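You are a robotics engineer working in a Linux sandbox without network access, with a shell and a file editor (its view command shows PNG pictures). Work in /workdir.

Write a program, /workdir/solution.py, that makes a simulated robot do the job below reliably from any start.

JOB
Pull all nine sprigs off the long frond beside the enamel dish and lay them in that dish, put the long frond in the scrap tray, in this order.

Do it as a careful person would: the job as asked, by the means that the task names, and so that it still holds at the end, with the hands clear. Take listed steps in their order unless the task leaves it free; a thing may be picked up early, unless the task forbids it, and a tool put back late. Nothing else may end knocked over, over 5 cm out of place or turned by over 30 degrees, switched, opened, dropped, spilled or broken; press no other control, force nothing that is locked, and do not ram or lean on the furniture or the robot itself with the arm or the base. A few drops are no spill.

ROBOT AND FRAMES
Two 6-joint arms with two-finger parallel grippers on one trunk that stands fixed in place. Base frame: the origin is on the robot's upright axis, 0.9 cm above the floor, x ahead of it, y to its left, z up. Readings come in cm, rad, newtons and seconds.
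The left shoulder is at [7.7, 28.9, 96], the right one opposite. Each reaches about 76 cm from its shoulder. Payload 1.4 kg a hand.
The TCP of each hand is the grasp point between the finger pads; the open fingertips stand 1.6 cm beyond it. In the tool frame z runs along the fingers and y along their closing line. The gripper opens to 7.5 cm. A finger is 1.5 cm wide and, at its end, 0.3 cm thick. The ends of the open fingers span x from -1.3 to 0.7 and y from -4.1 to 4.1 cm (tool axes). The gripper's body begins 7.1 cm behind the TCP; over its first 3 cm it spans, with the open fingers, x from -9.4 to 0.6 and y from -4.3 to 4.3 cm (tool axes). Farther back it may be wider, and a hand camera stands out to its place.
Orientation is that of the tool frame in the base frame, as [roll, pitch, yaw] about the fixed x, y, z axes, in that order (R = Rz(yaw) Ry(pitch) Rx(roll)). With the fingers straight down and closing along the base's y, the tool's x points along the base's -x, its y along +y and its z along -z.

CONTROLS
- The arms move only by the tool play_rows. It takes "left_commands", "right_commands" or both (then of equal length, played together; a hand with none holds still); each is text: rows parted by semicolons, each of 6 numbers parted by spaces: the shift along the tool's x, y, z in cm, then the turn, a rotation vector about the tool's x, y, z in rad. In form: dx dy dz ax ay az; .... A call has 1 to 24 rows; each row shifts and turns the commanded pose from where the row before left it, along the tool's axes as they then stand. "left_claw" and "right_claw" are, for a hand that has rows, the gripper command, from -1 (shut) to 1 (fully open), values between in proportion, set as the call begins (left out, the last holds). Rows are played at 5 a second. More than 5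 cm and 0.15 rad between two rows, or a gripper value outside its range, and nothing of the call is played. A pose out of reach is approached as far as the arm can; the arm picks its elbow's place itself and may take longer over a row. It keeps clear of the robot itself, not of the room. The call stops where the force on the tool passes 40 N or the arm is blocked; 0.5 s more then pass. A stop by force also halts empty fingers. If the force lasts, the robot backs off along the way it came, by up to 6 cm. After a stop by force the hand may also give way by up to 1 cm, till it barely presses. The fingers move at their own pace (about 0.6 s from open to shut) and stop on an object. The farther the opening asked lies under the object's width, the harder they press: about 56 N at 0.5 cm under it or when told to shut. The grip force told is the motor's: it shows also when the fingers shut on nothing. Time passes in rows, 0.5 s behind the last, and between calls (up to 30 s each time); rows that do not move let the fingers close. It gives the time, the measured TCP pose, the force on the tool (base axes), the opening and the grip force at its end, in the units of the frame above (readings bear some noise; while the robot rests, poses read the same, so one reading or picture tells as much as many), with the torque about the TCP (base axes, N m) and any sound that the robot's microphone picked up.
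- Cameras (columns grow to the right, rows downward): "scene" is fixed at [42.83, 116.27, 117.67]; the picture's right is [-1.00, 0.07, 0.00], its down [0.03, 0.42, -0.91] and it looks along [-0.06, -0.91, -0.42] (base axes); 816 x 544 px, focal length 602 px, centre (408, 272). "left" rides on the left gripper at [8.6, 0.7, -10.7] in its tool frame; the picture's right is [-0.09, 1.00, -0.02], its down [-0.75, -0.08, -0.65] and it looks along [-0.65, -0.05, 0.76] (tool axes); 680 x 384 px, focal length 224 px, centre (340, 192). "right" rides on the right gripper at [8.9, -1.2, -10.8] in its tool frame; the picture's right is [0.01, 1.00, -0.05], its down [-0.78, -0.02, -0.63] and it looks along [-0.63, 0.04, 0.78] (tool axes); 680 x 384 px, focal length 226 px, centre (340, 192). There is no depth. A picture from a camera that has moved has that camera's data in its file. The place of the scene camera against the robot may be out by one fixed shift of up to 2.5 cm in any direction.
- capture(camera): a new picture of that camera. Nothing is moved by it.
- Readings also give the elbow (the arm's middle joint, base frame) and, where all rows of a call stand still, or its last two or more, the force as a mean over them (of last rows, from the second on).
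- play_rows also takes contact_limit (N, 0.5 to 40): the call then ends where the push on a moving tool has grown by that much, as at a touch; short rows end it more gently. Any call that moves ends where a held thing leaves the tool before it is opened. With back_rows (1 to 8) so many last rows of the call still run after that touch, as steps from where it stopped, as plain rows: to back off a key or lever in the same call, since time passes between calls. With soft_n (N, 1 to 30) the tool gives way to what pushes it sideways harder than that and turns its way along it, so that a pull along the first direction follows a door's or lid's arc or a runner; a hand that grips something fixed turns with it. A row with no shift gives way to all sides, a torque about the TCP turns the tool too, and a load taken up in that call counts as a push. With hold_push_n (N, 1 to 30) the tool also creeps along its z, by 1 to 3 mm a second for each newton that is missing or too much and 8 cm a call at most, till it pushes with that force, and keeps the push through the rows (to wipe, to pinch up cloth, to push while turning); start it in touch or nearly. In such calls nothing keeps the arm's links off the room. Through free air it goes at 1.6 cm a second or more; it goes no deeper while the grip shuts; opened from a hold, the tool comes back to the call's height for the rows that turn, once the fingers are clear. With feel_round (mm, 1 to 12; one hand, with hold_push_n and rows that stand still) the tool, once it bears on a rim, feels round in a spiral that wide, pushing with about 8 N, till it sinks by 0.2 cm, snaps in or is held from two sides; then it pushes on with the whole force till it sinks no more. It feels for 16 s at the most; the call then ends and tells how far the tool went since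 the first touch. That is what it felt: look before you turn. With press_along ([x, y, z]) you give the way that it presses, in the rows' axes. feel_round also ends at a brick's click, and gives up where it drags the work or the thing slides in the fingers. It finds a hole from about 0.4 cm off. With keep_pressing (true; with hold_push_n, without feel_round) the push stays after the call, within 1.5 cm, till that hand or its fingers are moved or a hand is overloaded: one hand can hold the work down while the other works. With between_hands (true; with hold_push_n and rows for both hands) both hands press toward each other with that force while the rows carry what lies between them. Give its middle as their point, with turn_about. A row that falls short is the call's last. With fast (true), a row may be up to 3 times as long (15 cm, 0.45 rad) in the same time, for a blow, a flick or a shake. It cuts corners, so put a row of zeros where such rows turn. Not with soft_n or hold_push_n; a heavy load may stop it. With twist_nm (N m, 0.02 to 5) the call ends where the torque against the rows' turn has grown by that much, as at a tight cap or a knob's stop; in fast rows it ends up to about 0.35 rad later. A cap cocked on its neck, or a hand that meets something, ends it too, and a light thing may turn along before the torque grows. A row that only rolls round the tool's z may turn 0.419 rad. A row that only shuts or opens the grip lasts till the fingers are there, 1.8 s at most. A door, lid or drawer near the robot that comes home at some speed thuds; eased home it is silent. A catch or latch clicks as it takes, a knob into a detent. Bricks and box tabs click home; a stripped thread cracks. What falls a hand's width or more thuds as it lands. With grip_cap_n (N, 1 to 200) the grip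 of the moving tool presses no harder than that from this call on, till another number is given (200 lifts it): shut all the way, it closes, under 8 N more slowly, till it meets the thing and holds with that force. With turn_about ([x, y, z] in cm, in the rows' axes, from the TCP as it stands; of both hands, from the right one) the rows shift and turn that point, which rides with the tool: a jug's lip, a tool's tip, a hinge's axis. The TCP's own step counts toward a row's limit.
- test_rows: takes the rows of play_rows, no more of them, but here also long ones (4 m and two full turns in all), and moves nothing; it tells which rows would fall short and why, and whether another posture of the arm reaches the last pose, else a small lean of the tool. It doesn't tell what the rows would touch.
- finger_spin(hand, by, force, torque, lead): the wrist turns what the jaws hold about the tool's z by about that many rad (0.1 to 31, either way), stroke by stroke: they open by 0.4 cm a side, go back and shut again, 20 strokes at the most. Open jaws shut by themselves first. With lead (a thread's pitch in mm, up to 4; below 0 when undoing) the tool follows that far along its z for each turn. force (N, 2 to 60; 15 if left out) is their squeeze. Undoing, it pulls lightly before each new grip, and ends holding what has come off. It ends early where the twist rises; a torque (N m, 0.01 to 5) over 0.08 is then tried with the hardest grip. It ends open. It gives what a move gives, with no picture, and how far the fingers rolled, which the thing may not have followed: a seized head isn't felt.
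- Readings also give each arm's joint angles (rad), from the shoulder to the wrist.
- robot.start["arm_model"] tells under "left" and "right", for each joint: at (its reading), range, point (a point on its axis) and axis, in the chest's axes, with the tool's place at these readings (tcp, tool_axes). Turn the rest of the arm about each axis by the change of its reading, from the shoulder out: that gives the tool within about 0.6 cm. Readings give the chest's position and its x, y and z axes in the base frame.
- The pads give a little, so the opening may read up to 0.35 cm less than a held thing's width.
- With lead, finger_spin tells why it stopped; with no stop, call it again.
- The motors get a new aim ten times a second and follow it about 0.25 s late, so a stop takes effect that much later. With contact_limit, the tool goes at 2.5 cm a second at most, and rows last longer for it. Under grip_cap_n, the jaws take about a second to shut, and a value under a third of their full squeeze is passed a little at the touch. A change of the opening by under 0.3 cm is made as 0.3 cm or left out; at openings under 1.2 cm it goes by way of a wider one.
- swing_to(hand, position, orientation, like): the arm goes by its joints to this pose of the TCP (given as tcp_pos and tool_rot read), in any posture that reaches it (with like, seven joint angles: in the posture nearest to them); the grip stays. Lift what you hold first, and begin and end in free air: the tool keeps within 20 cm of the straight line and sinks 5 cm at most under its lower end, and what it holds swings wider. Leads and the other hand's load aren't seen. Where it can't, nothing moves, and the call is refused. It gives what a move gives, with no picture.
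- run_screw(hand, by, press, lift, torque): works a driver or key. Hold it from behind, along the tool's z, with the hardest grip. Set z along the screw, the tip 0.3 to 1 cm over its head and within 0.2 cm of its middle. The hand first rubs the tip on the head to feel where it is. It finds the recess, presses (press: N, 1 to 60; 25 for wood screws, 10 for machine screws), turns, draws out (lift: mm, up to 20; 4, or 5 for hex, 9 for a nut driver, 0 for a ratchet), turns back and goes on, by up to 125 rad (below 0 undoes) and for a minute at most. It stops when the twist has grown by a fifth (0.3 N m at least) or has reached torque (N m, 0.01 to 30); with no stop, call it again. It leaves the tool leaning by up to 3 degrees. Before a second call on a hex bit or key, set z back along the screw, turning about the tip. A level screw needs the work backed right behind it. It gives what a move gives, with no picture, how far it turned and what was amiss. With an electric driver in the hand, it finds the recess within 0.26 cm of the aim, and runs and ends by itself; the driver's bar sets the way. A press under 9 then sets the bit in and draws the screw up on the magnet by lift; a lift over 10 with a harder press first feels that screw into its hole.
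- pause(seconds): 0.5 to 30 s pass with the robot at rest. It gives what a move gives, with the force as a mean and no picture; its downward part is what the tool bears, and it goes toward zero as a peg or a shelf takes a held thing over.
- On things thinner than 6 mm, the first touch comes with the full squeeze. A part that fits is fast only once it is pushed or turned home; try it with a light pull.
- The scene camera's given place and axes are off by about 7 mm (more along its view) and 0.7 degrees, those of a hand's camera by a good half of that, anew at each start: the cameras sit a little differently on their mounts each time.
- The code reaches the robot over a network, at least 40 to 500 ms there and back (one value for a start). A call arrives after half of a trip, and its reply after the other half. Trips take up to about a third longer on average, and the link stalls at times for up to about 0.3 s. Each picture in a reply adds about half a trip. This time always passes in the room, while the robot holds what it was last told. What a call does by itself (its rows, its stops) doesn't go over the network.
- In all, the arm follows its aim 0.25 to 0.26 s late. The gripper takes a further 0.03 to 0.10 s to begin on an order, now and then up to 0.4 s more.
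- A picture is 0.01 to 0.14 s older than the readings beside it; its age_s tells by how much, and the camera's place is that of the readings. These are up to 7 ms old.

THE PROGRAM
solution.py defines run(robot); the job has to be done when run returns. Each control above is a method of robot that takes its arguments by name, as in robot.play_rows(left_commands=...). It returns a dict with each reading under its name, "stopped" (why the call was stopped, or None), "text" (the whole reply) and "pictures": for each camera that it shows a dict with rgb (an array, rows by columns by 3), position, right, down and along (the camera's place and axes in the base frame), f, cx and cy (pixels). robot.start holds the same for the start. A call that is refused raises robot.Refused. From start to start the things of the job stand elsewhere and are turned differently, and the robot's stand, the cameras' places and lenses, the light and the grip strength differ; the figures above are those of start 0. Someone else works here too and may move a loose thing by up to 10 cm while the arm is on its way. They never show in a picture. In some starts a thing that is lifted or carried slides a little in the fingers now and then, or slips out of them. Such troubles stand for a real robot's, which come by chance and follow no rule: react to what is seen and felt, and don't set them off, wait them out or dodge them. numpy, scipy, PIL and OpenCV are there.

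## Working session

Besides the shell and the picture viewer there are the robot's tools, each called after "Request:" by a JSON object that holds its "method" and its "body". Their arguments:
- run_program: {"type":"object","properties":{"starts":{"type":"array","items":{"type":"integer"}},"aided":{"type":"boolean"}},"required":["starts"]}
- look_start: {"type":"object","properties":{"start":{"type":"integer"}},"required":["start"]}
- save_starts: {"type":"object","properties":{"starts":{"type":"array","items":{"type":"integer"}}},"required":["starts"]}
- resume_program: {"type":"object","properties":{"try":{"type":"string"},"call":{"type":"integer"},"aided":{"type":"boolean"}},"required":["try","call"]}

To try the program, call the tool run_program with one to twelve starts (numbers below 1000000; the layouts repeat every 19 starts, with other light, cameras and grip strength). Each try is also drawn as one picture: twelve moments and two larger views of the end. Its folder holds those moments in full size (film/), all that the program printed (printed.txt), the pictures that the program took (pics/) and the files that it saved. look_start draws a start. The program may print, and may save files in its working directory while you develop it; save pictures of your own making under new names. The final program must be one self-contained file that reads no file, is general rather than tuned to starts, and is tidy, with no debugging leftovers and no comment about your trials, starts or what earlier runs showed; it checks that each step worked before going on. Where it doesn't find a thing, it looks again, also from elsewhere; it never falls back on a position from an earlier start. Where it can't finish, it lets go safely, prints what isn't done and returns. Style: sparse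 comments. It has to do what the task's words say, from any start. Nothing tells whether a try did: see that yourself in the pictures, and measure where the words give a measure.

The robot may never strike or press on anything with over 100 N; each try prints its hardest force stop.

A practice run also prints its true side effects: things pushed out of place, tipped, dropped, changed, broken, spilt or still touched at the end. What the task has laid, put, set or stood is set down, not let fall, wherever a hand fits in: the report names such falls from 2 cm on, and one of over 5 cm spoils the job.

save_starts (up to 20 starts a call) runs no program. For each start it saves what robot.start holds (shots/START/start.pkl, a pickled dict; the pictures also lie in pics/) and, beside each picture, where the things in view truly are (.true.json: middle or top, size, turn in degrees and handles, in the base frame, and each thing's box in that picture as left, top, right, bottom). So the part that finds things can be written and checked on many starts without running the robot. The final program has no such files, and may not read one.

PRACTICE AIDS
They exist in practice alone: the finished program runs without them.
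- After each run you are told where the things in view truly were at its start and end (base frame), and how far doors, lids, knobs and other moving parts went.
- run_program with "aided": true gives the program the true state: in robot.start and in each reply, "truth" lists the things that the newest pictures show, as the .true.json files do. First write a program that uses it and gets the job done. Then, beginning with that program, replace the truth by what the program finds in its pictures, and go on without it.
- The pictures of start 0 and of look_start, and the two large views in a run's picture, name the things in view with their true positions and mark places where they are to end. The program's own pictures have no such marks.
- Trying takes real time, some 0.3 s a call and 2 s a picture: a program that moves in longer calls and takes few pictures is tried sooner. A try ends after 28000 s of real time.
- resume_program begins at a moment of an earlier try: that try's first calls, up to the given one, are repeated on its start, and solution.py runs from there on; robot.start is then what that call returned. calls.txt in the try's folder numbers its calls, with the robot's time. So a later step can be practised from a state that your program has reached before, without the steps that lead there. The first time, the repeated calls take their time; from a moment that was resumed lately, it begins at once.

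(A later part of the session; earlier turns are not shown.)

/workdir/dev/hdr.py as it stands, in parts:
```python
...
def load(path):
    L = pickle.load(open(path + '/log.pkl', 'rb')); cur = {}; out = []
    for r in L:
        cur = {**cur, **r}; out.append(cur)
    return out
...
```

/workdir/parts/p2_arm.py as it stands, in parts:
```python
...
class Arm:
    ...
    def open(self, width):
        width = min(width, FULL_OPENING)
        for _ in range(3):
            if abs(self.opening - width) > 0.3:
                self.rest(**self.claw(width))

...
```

```bash
cd /workdir && cat runs/086_*/printed.txt | head; cmp solution.py runs/086_start189/solution.py && echo same; ls runs/086_start189 runs/086_start189/film; sed -n 95,99p runs/086_start189/calls.txt | cut -c1-220; ls runs/086_start189/pics | tail -22 | tr '\n' ' '
python3 - <<'E'
import numpy as np
D={187:((43.2,23,85),[(39.5,13.5),(46.8,16.3),(38.6,19.6),(44.2,21.9),(39,26),(49.2,25.4),(43.6,28.6),(46.3,32.8),(39.4,33.4)],(37.2,60.8,-70),(36.2,60.6,109)),
188:((39.5,12.3,93),[(41.6,2.2),(45,6.1),(35.7,4.7),(40.1,9.5),(35.2,14),(44.3,15.1),(38.4,19),(43.6,22.2),(34.3,22)],(40.2,48.7,-77),(39.8,48.2,101)),
189:((51.9,10.5,87),[(59.5,18.9),(54,2.6),(55.2,9.1),(47.1,9),(55.2,14.7),(48.8,15.5),(45.3,.7),(54.4,21.8),(48.6,20.8)],(50,46.4,-91),(49.8,46.3,88)),
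190:((49.5,9.2,96),[(48,-1),(53.6,2.3),(45.1,5),(53.7,8),(47.7,10.3),(53.9,14.8),(44.2,14.5),(51.1,19.4),(44,19.2)],(49.1,56.5,-75),(49.1,56.3,102)),
191:((40.3,6,92),[(41.9,-4.4),(36.2,-1.1),(45.1,1.9),(39,5.2),(44.7,8.3),(35.9,10.4),(40.7,13.6),(44.9,16.7),(35.4,15.7)],(35.8,45.8,-94),(36,45.2,86)),
192:((38,12.5,90),[(44.7,13.1),(34,3.9),(43.1,5.8),(37.5,9.7),(41.3,15.9),(33.1,16.1),(38.1,20.2),(43.1,22),(33.5,22.3)],(39.2,51.8,-78),(38.5,52.3,102)),
193:((43.6,11.1,102),[(49.6,1.9),(41.8,1.6),(47.3,7.5),(40.9,7.2),(46.4,13.5),(38.5,13),(42.2,18),(45.9,21.2),(37.3,19.6)],(39.4,49.7,-99),(38.1,49.9,80)),
194:((53,3,82),[(49,-4.8),(55.1,-.7),(49.9,-3.6),(47.3,1.2),(53.2,4.6),(59.4,8.7),(49.2,8.6),(55.7,12.4),(49.6,13.6)],(55.3,43,-89),(55.1,42.4,92)),
195:((49,16.4,101),[(52.9,6.8),(46.1,8.2),(53.3,14.3),(45.5,14),(52,20.3),(44.3,20.2),(47.2,25.4),(51.8,26.7),(42.1,25.3)],(51.6,59.2,-92),(50.8,59.2,87)),
196:((35.2,18.6,99),[(34.8,8.4),(40.8,13.4),(30.9,14.1),(38.5,17.6),(32.4,18.9),(37.9,23.9),(30.7,23.6),(37.5,30),(31.1,28.1)],(36.1,56.9,-68),(35.2,57,112))}
print()
for k,(d,S,f,t) in D.items():
    z=(np.array([complex(*s) for s in S])-complex(*d[:2]))*np.exp(-1j*np.radians(d[2]))
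    e=(complex(*f[:2])+np.array([-16.5,16.5])*np.exp(1j*np.radians(f[2]))-complex(*t[:2]))*np.exp(-1j*np.radians(t[2]))
    print(k,'sprig middle inside rim by >= %.1f'%min((14.5-abs(z.real)).min(),(10-abs(z.imag)).min()),'| stem ends inside tray by >= %.1f'%min((18.3-abs(e.real)).min(),(5.3-abs(e.imag)).min()))
E
```

```text
same
runs/086_start189:
calls.txt
film
film.png
pics
printed.txt
solution.py

runs/086_start189/film:
00_0s.png
01_42s.png
02_85s.png
03_124s.png
04_174s.png
05_217s.png
06_299s.png
07_370s.png
08_510s.png
09_701s.png
10_780s.png
11_905s.png
95 136.6 s play_rows
96 137.3 s play_rows
97 138.1 s play_rows
98 138.9 s play_rows
99 139.7 s play_rows
733_left.json 733_left.png 737_left.json 737_left.png 770_left.json 770_left.png 783_left.json 783_left.png 788_left.json 788_left.png 790_left.json 790_left.png 792_left.json 792_left.png 800_left.json 800_left.png 811_left.json 811_left.png 824_left.json 824_left.png 826_left.json 826_left.png 
187 sprig middle inside rim by >= 4.2 | stem ends inside tray by >= 1.7
188 sprig middle inside rim by >= 4.3 | stem ends inside tray by >= 1.4
189 sprig middle inside rim by >= 2.9 | stem ends inside tray by >= 1.7
190 sprig middle inside rim by >= 4.0 | stem ends inside tray by >= 1.6
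191 sprig middle inside rim by >= 4.0 | stem ends inside tray by >= 1.2
192 sprig middle inside rim by >= 3.3 | stem ends inside tray by >= 1.2
193 sprig middle inside rim by >= 4.3 | stem ends inside tray by >= 1.8
194 sprig middle inside rim by >= 4.5 | stem ends inside tray by >= 1.2
195 sprig middle inside rim by >= 4.3 | stem ends inside tray by >= 1.8
196 sprig middle inside rim by >= 3.6 | stem ends inside tray by >= 1.4
```

View /workdir/runs/086_start189/film.png

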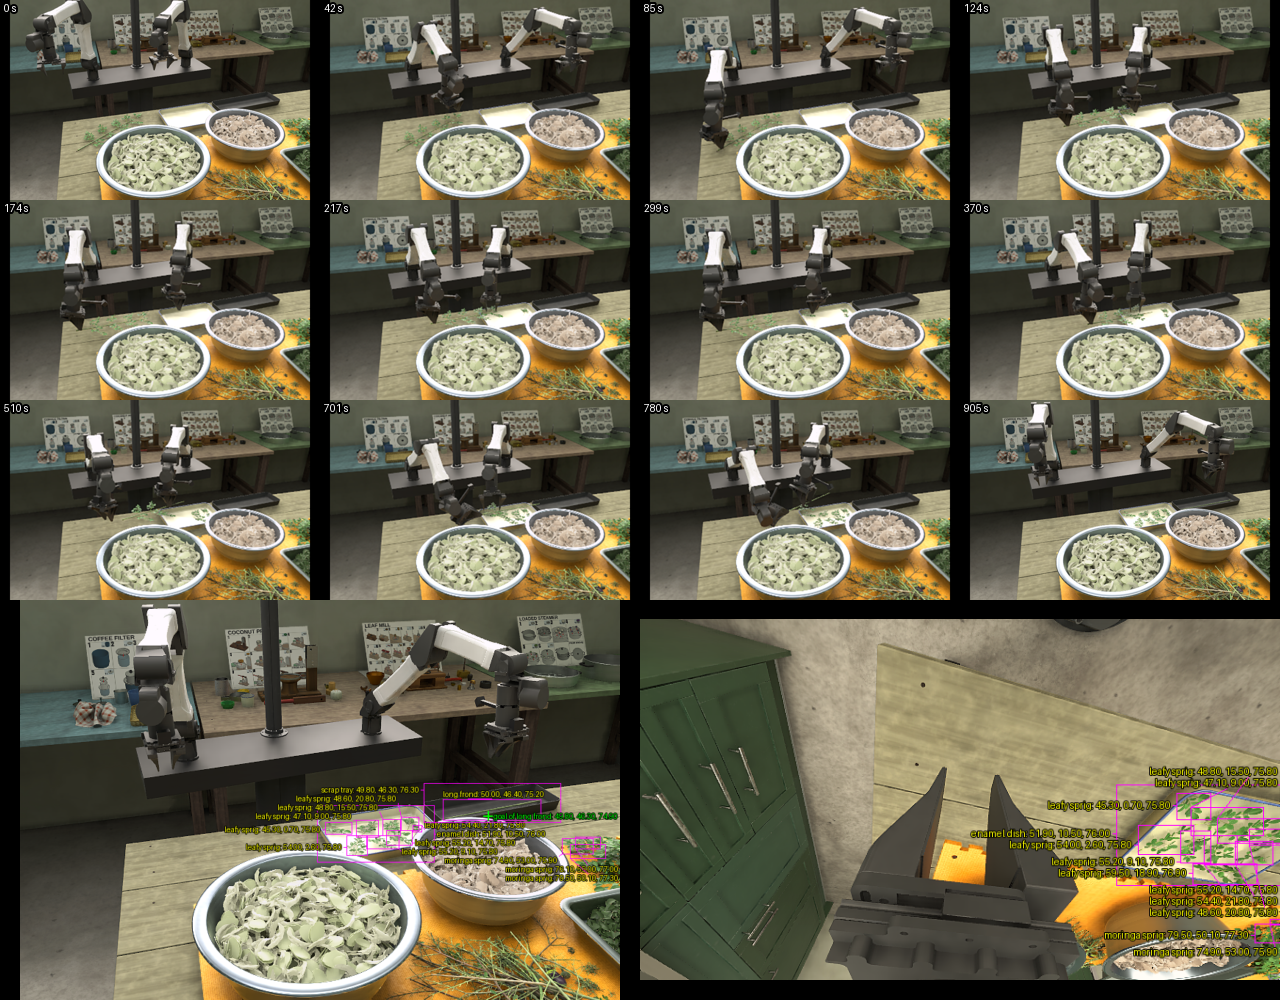

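```bash
cd /workdir && cat > dev/t114.py <<'E'
import glob,json,cv2,numpy as np,os
rows=[];ends=[]
for run in sorted(glob.glob('runs/086_*')):
    fs=sorted(glob.glob(run+'/pics/*_left.png'),key=lambda f:int(os.path.basename(f).split('_')[0]))
    js=[json.load(open(f[:-3]+'json')) for f in fs]
    key=[k for k in js[0] if 'pos' in k][0]
    P=np.array([j[key] for j in js],float); P*=100 if P[:,2].max()<5 else 1
    z=P[:,2]-P[:,2].min()
    first=next(i for i in range(len(z)) if z[i]<10)
    sv=[i for i in range(first,len(z)) if np.linalg.norm(P[i]-P[first-1])<11 and abs(z[i]-z[first-1])<2.5]
    tiles=[cv2.resize(cv2.imread(fs[i-1])[90:300,235:445],(130,130),interpolation=cv2.INTER_AREA) for i in sv]
    for t,i in zip(tiles,sv): cv2.putText(t,os.path.basename(fs[i-1])[:3],(2,126),0,.4,(255,0,255),1)
    cv2.putText(tiles[0],run[-3:],(2,16),0,.6,(0,0,255),2)
    print(run[-3:],len(sv),np.diff([first-1]+sv))
    rows.append(np.hstack((tiles+[tiles[0]*0]*12)[:11]))
    e=cv2.resize(cv2.imread(fs[sv[-1]])[30:270,300:680],None,fx=1.0,fy=1.0); cv2.putText(e,run[-3:],(2,20),0,.7,(0,0,255),2); ends.append(e)
cv2.imwrite('v/held.png',np.vstack(rows)); ends+=[ends[0]*0]*2
cv2.imwrite('v/ends.png',np.vstack([np.hstack(ends[i:i+4]) for i in (0,4,8)]))
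E
python3 dev/t114.py
```

```text
187 10 [5 4 4 4 4 6 5 6 4 4]
188 10 [4 4 4 4 4 5 4 4 6 4]
189 10 [5 5 3 6 6 7 5 6 5 5]
190 10 [5 5 5 5 5 7 5 5 6 5]
191 10 [4 4 4 4 4 4 5 5 5 5]
192 10 [4 4 5 4 4 4 4 7 5 4]
193 10 [5 5 5 5 4 5 5 5 5 4]
194 9 [5 4 4 4 4 5 5 4 5]
195 10 [4 4 4 4 4 6 6 5 6 4]
196 10 [4 4 4 4 4 5 4 4 4 4]
```

View /workdir/v/held.png

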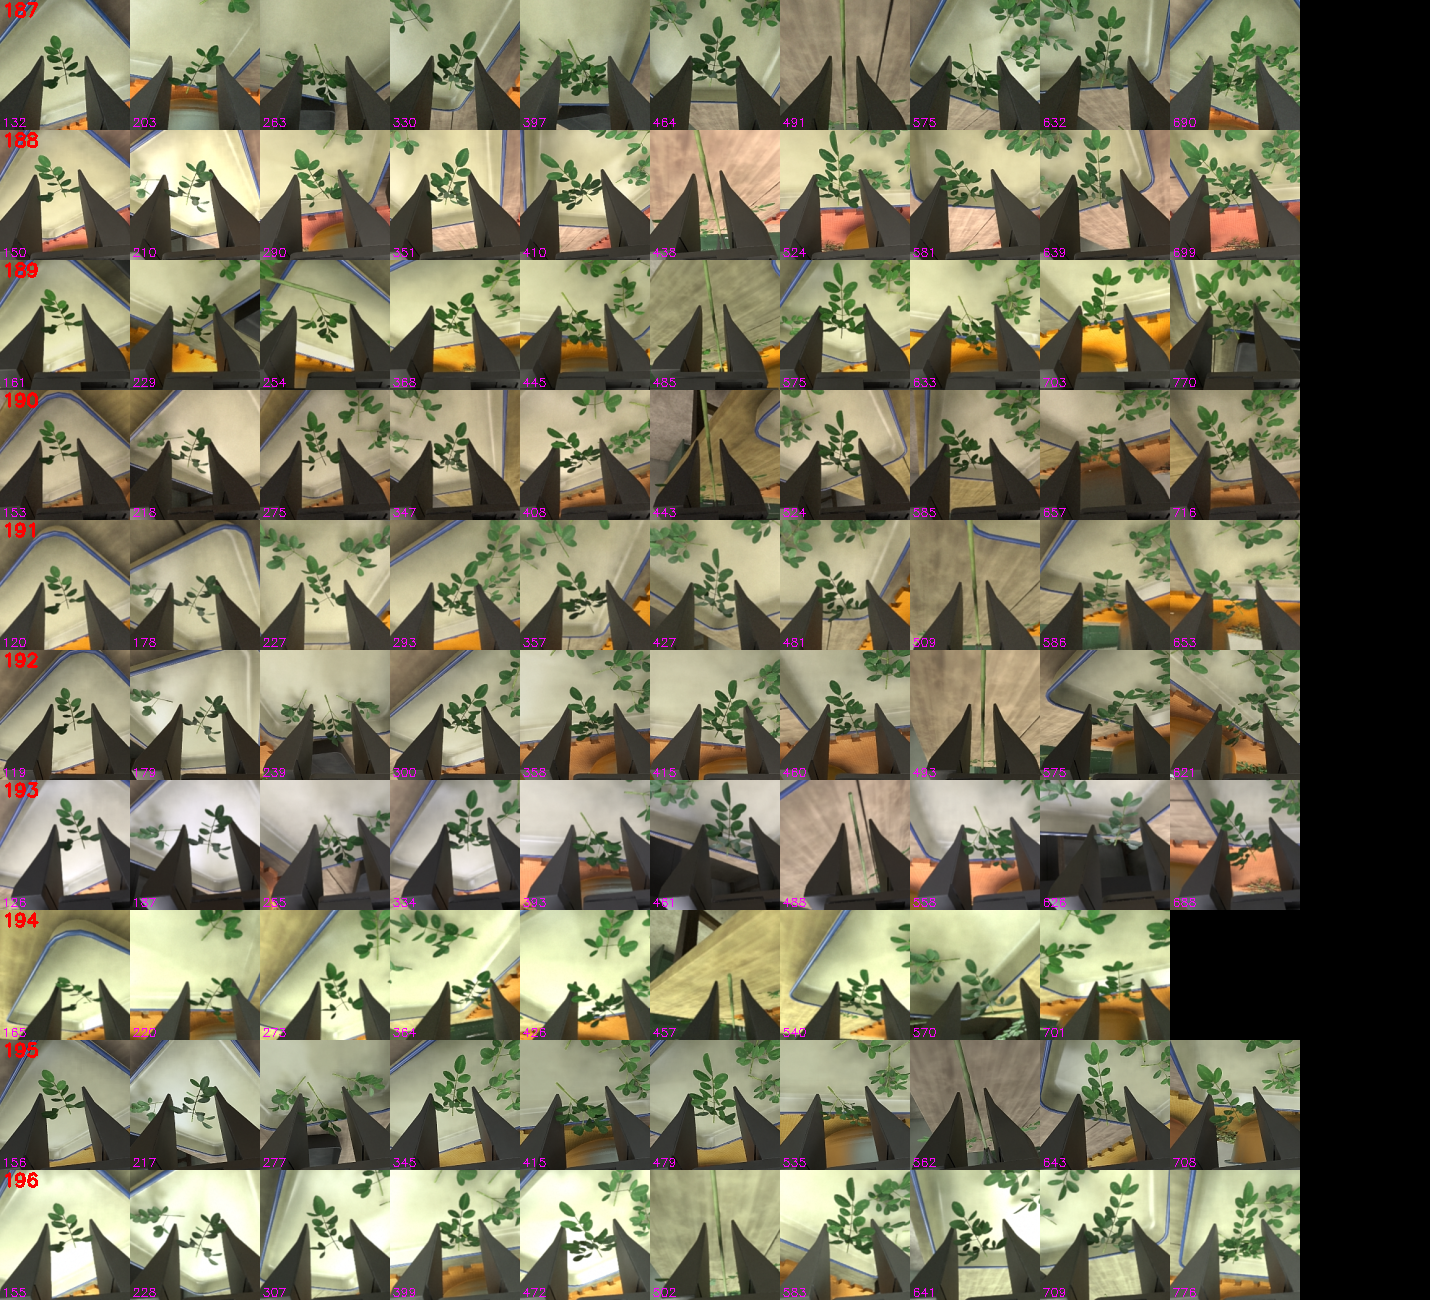

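View /workdir/v/ends.png

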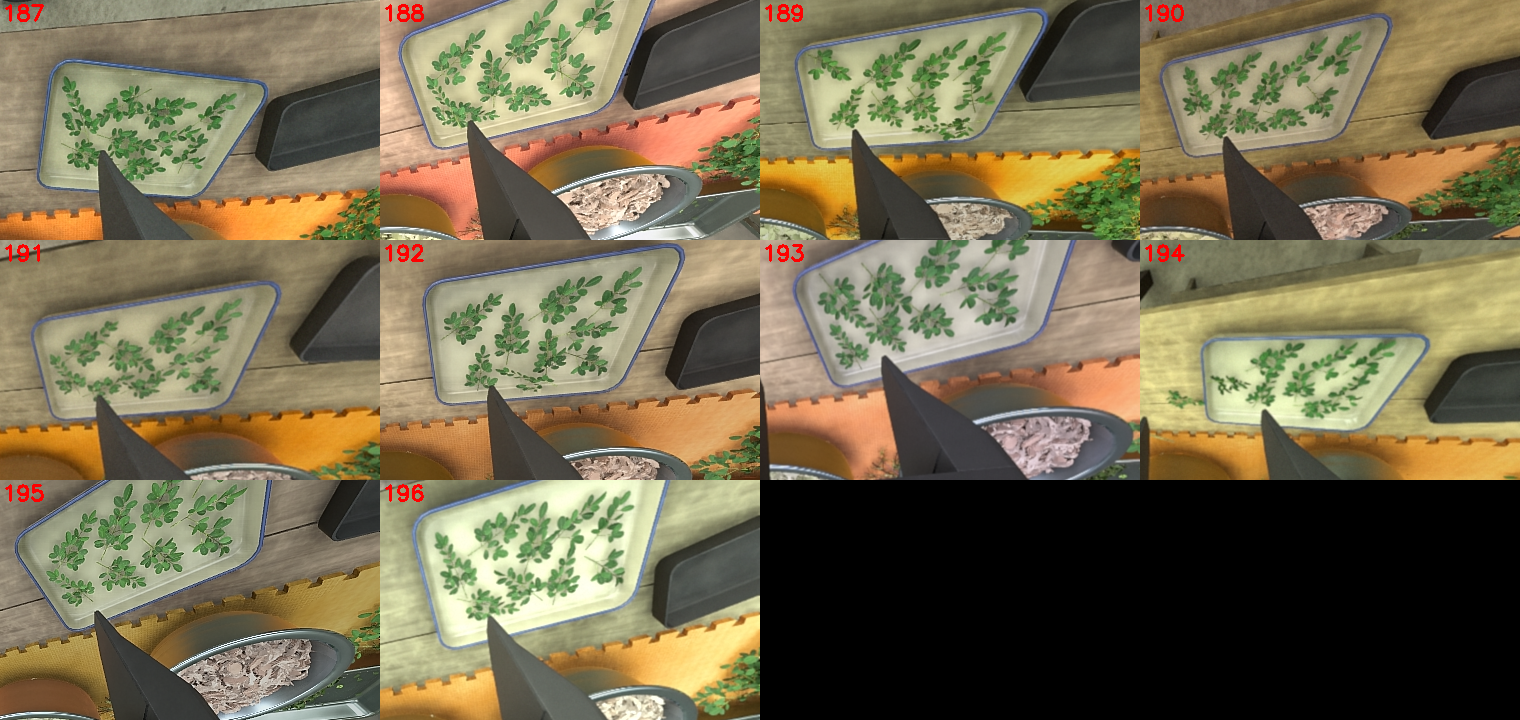

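```bash
cd /workdir && python3 - <<'E'
import glob,cv2,numpy as np,os
n=lambda f:int(os.path.basename(f).split('_')[0])
fs=[f for f in sorted(glob.glob('runs/086_start194/pics/*_left.png'),key=n) if n(f)>=545][:18]
fs+=[f for f in sorted(glob.glob('runs/086_start189/pics/*_left.png'),key=n) if n(f)>=254][:2]
T=[]
for f in fs:
    t=cv2.imread(f)[30:310,170:570].copy(); cv2.putText(t,f.split('/')[1][-3:]+':'+str(n(f)),(2,20),0,.7,(0,0,255),2); T.append(t)
while len(T)%4: T.append(T[0]*0)
cv2.imwrite('v/late194.png',cv2.resize(np.vstack([np.hstack(T[i:i+4]) for i in range(0,len(T),4)]),None,fx=.9,fy=.9,interpolation=cv2.INTER_AREA))
E
cmp solution.py runs/086_start194/solution.py && echo "solution.py is the tested file"
```

```text
solution.py is the tested file
```

View /workdir/v/late194.png

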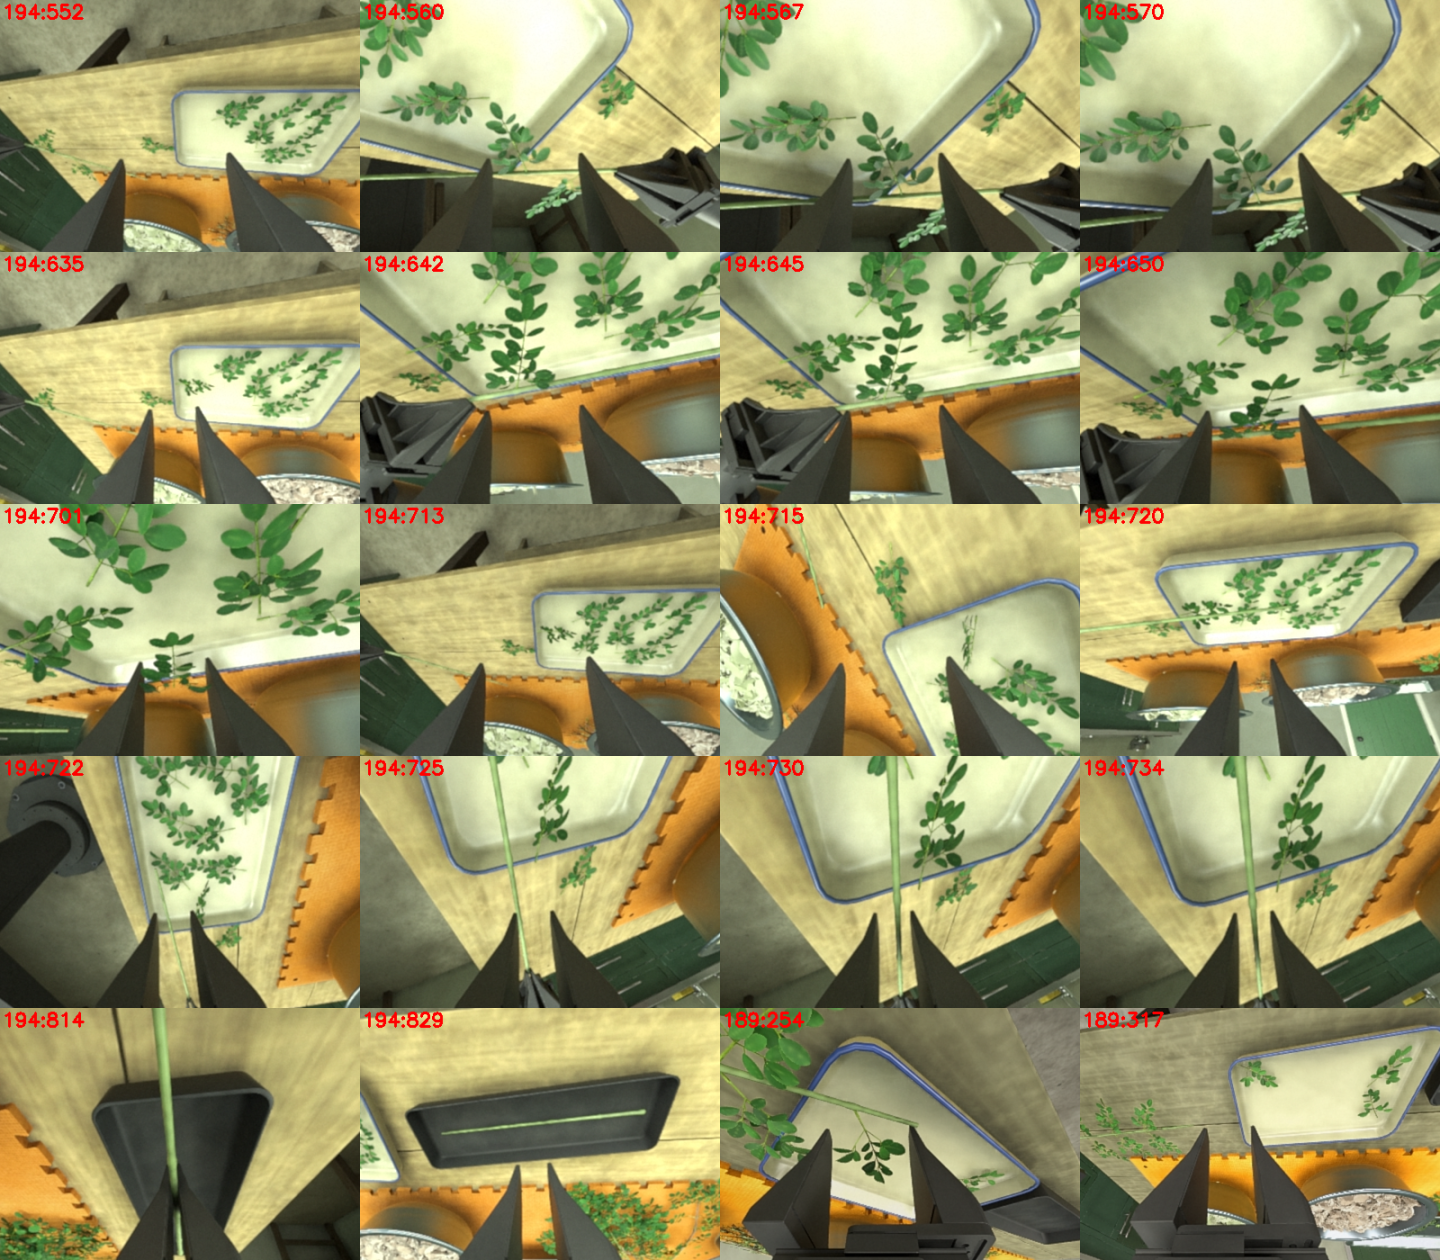

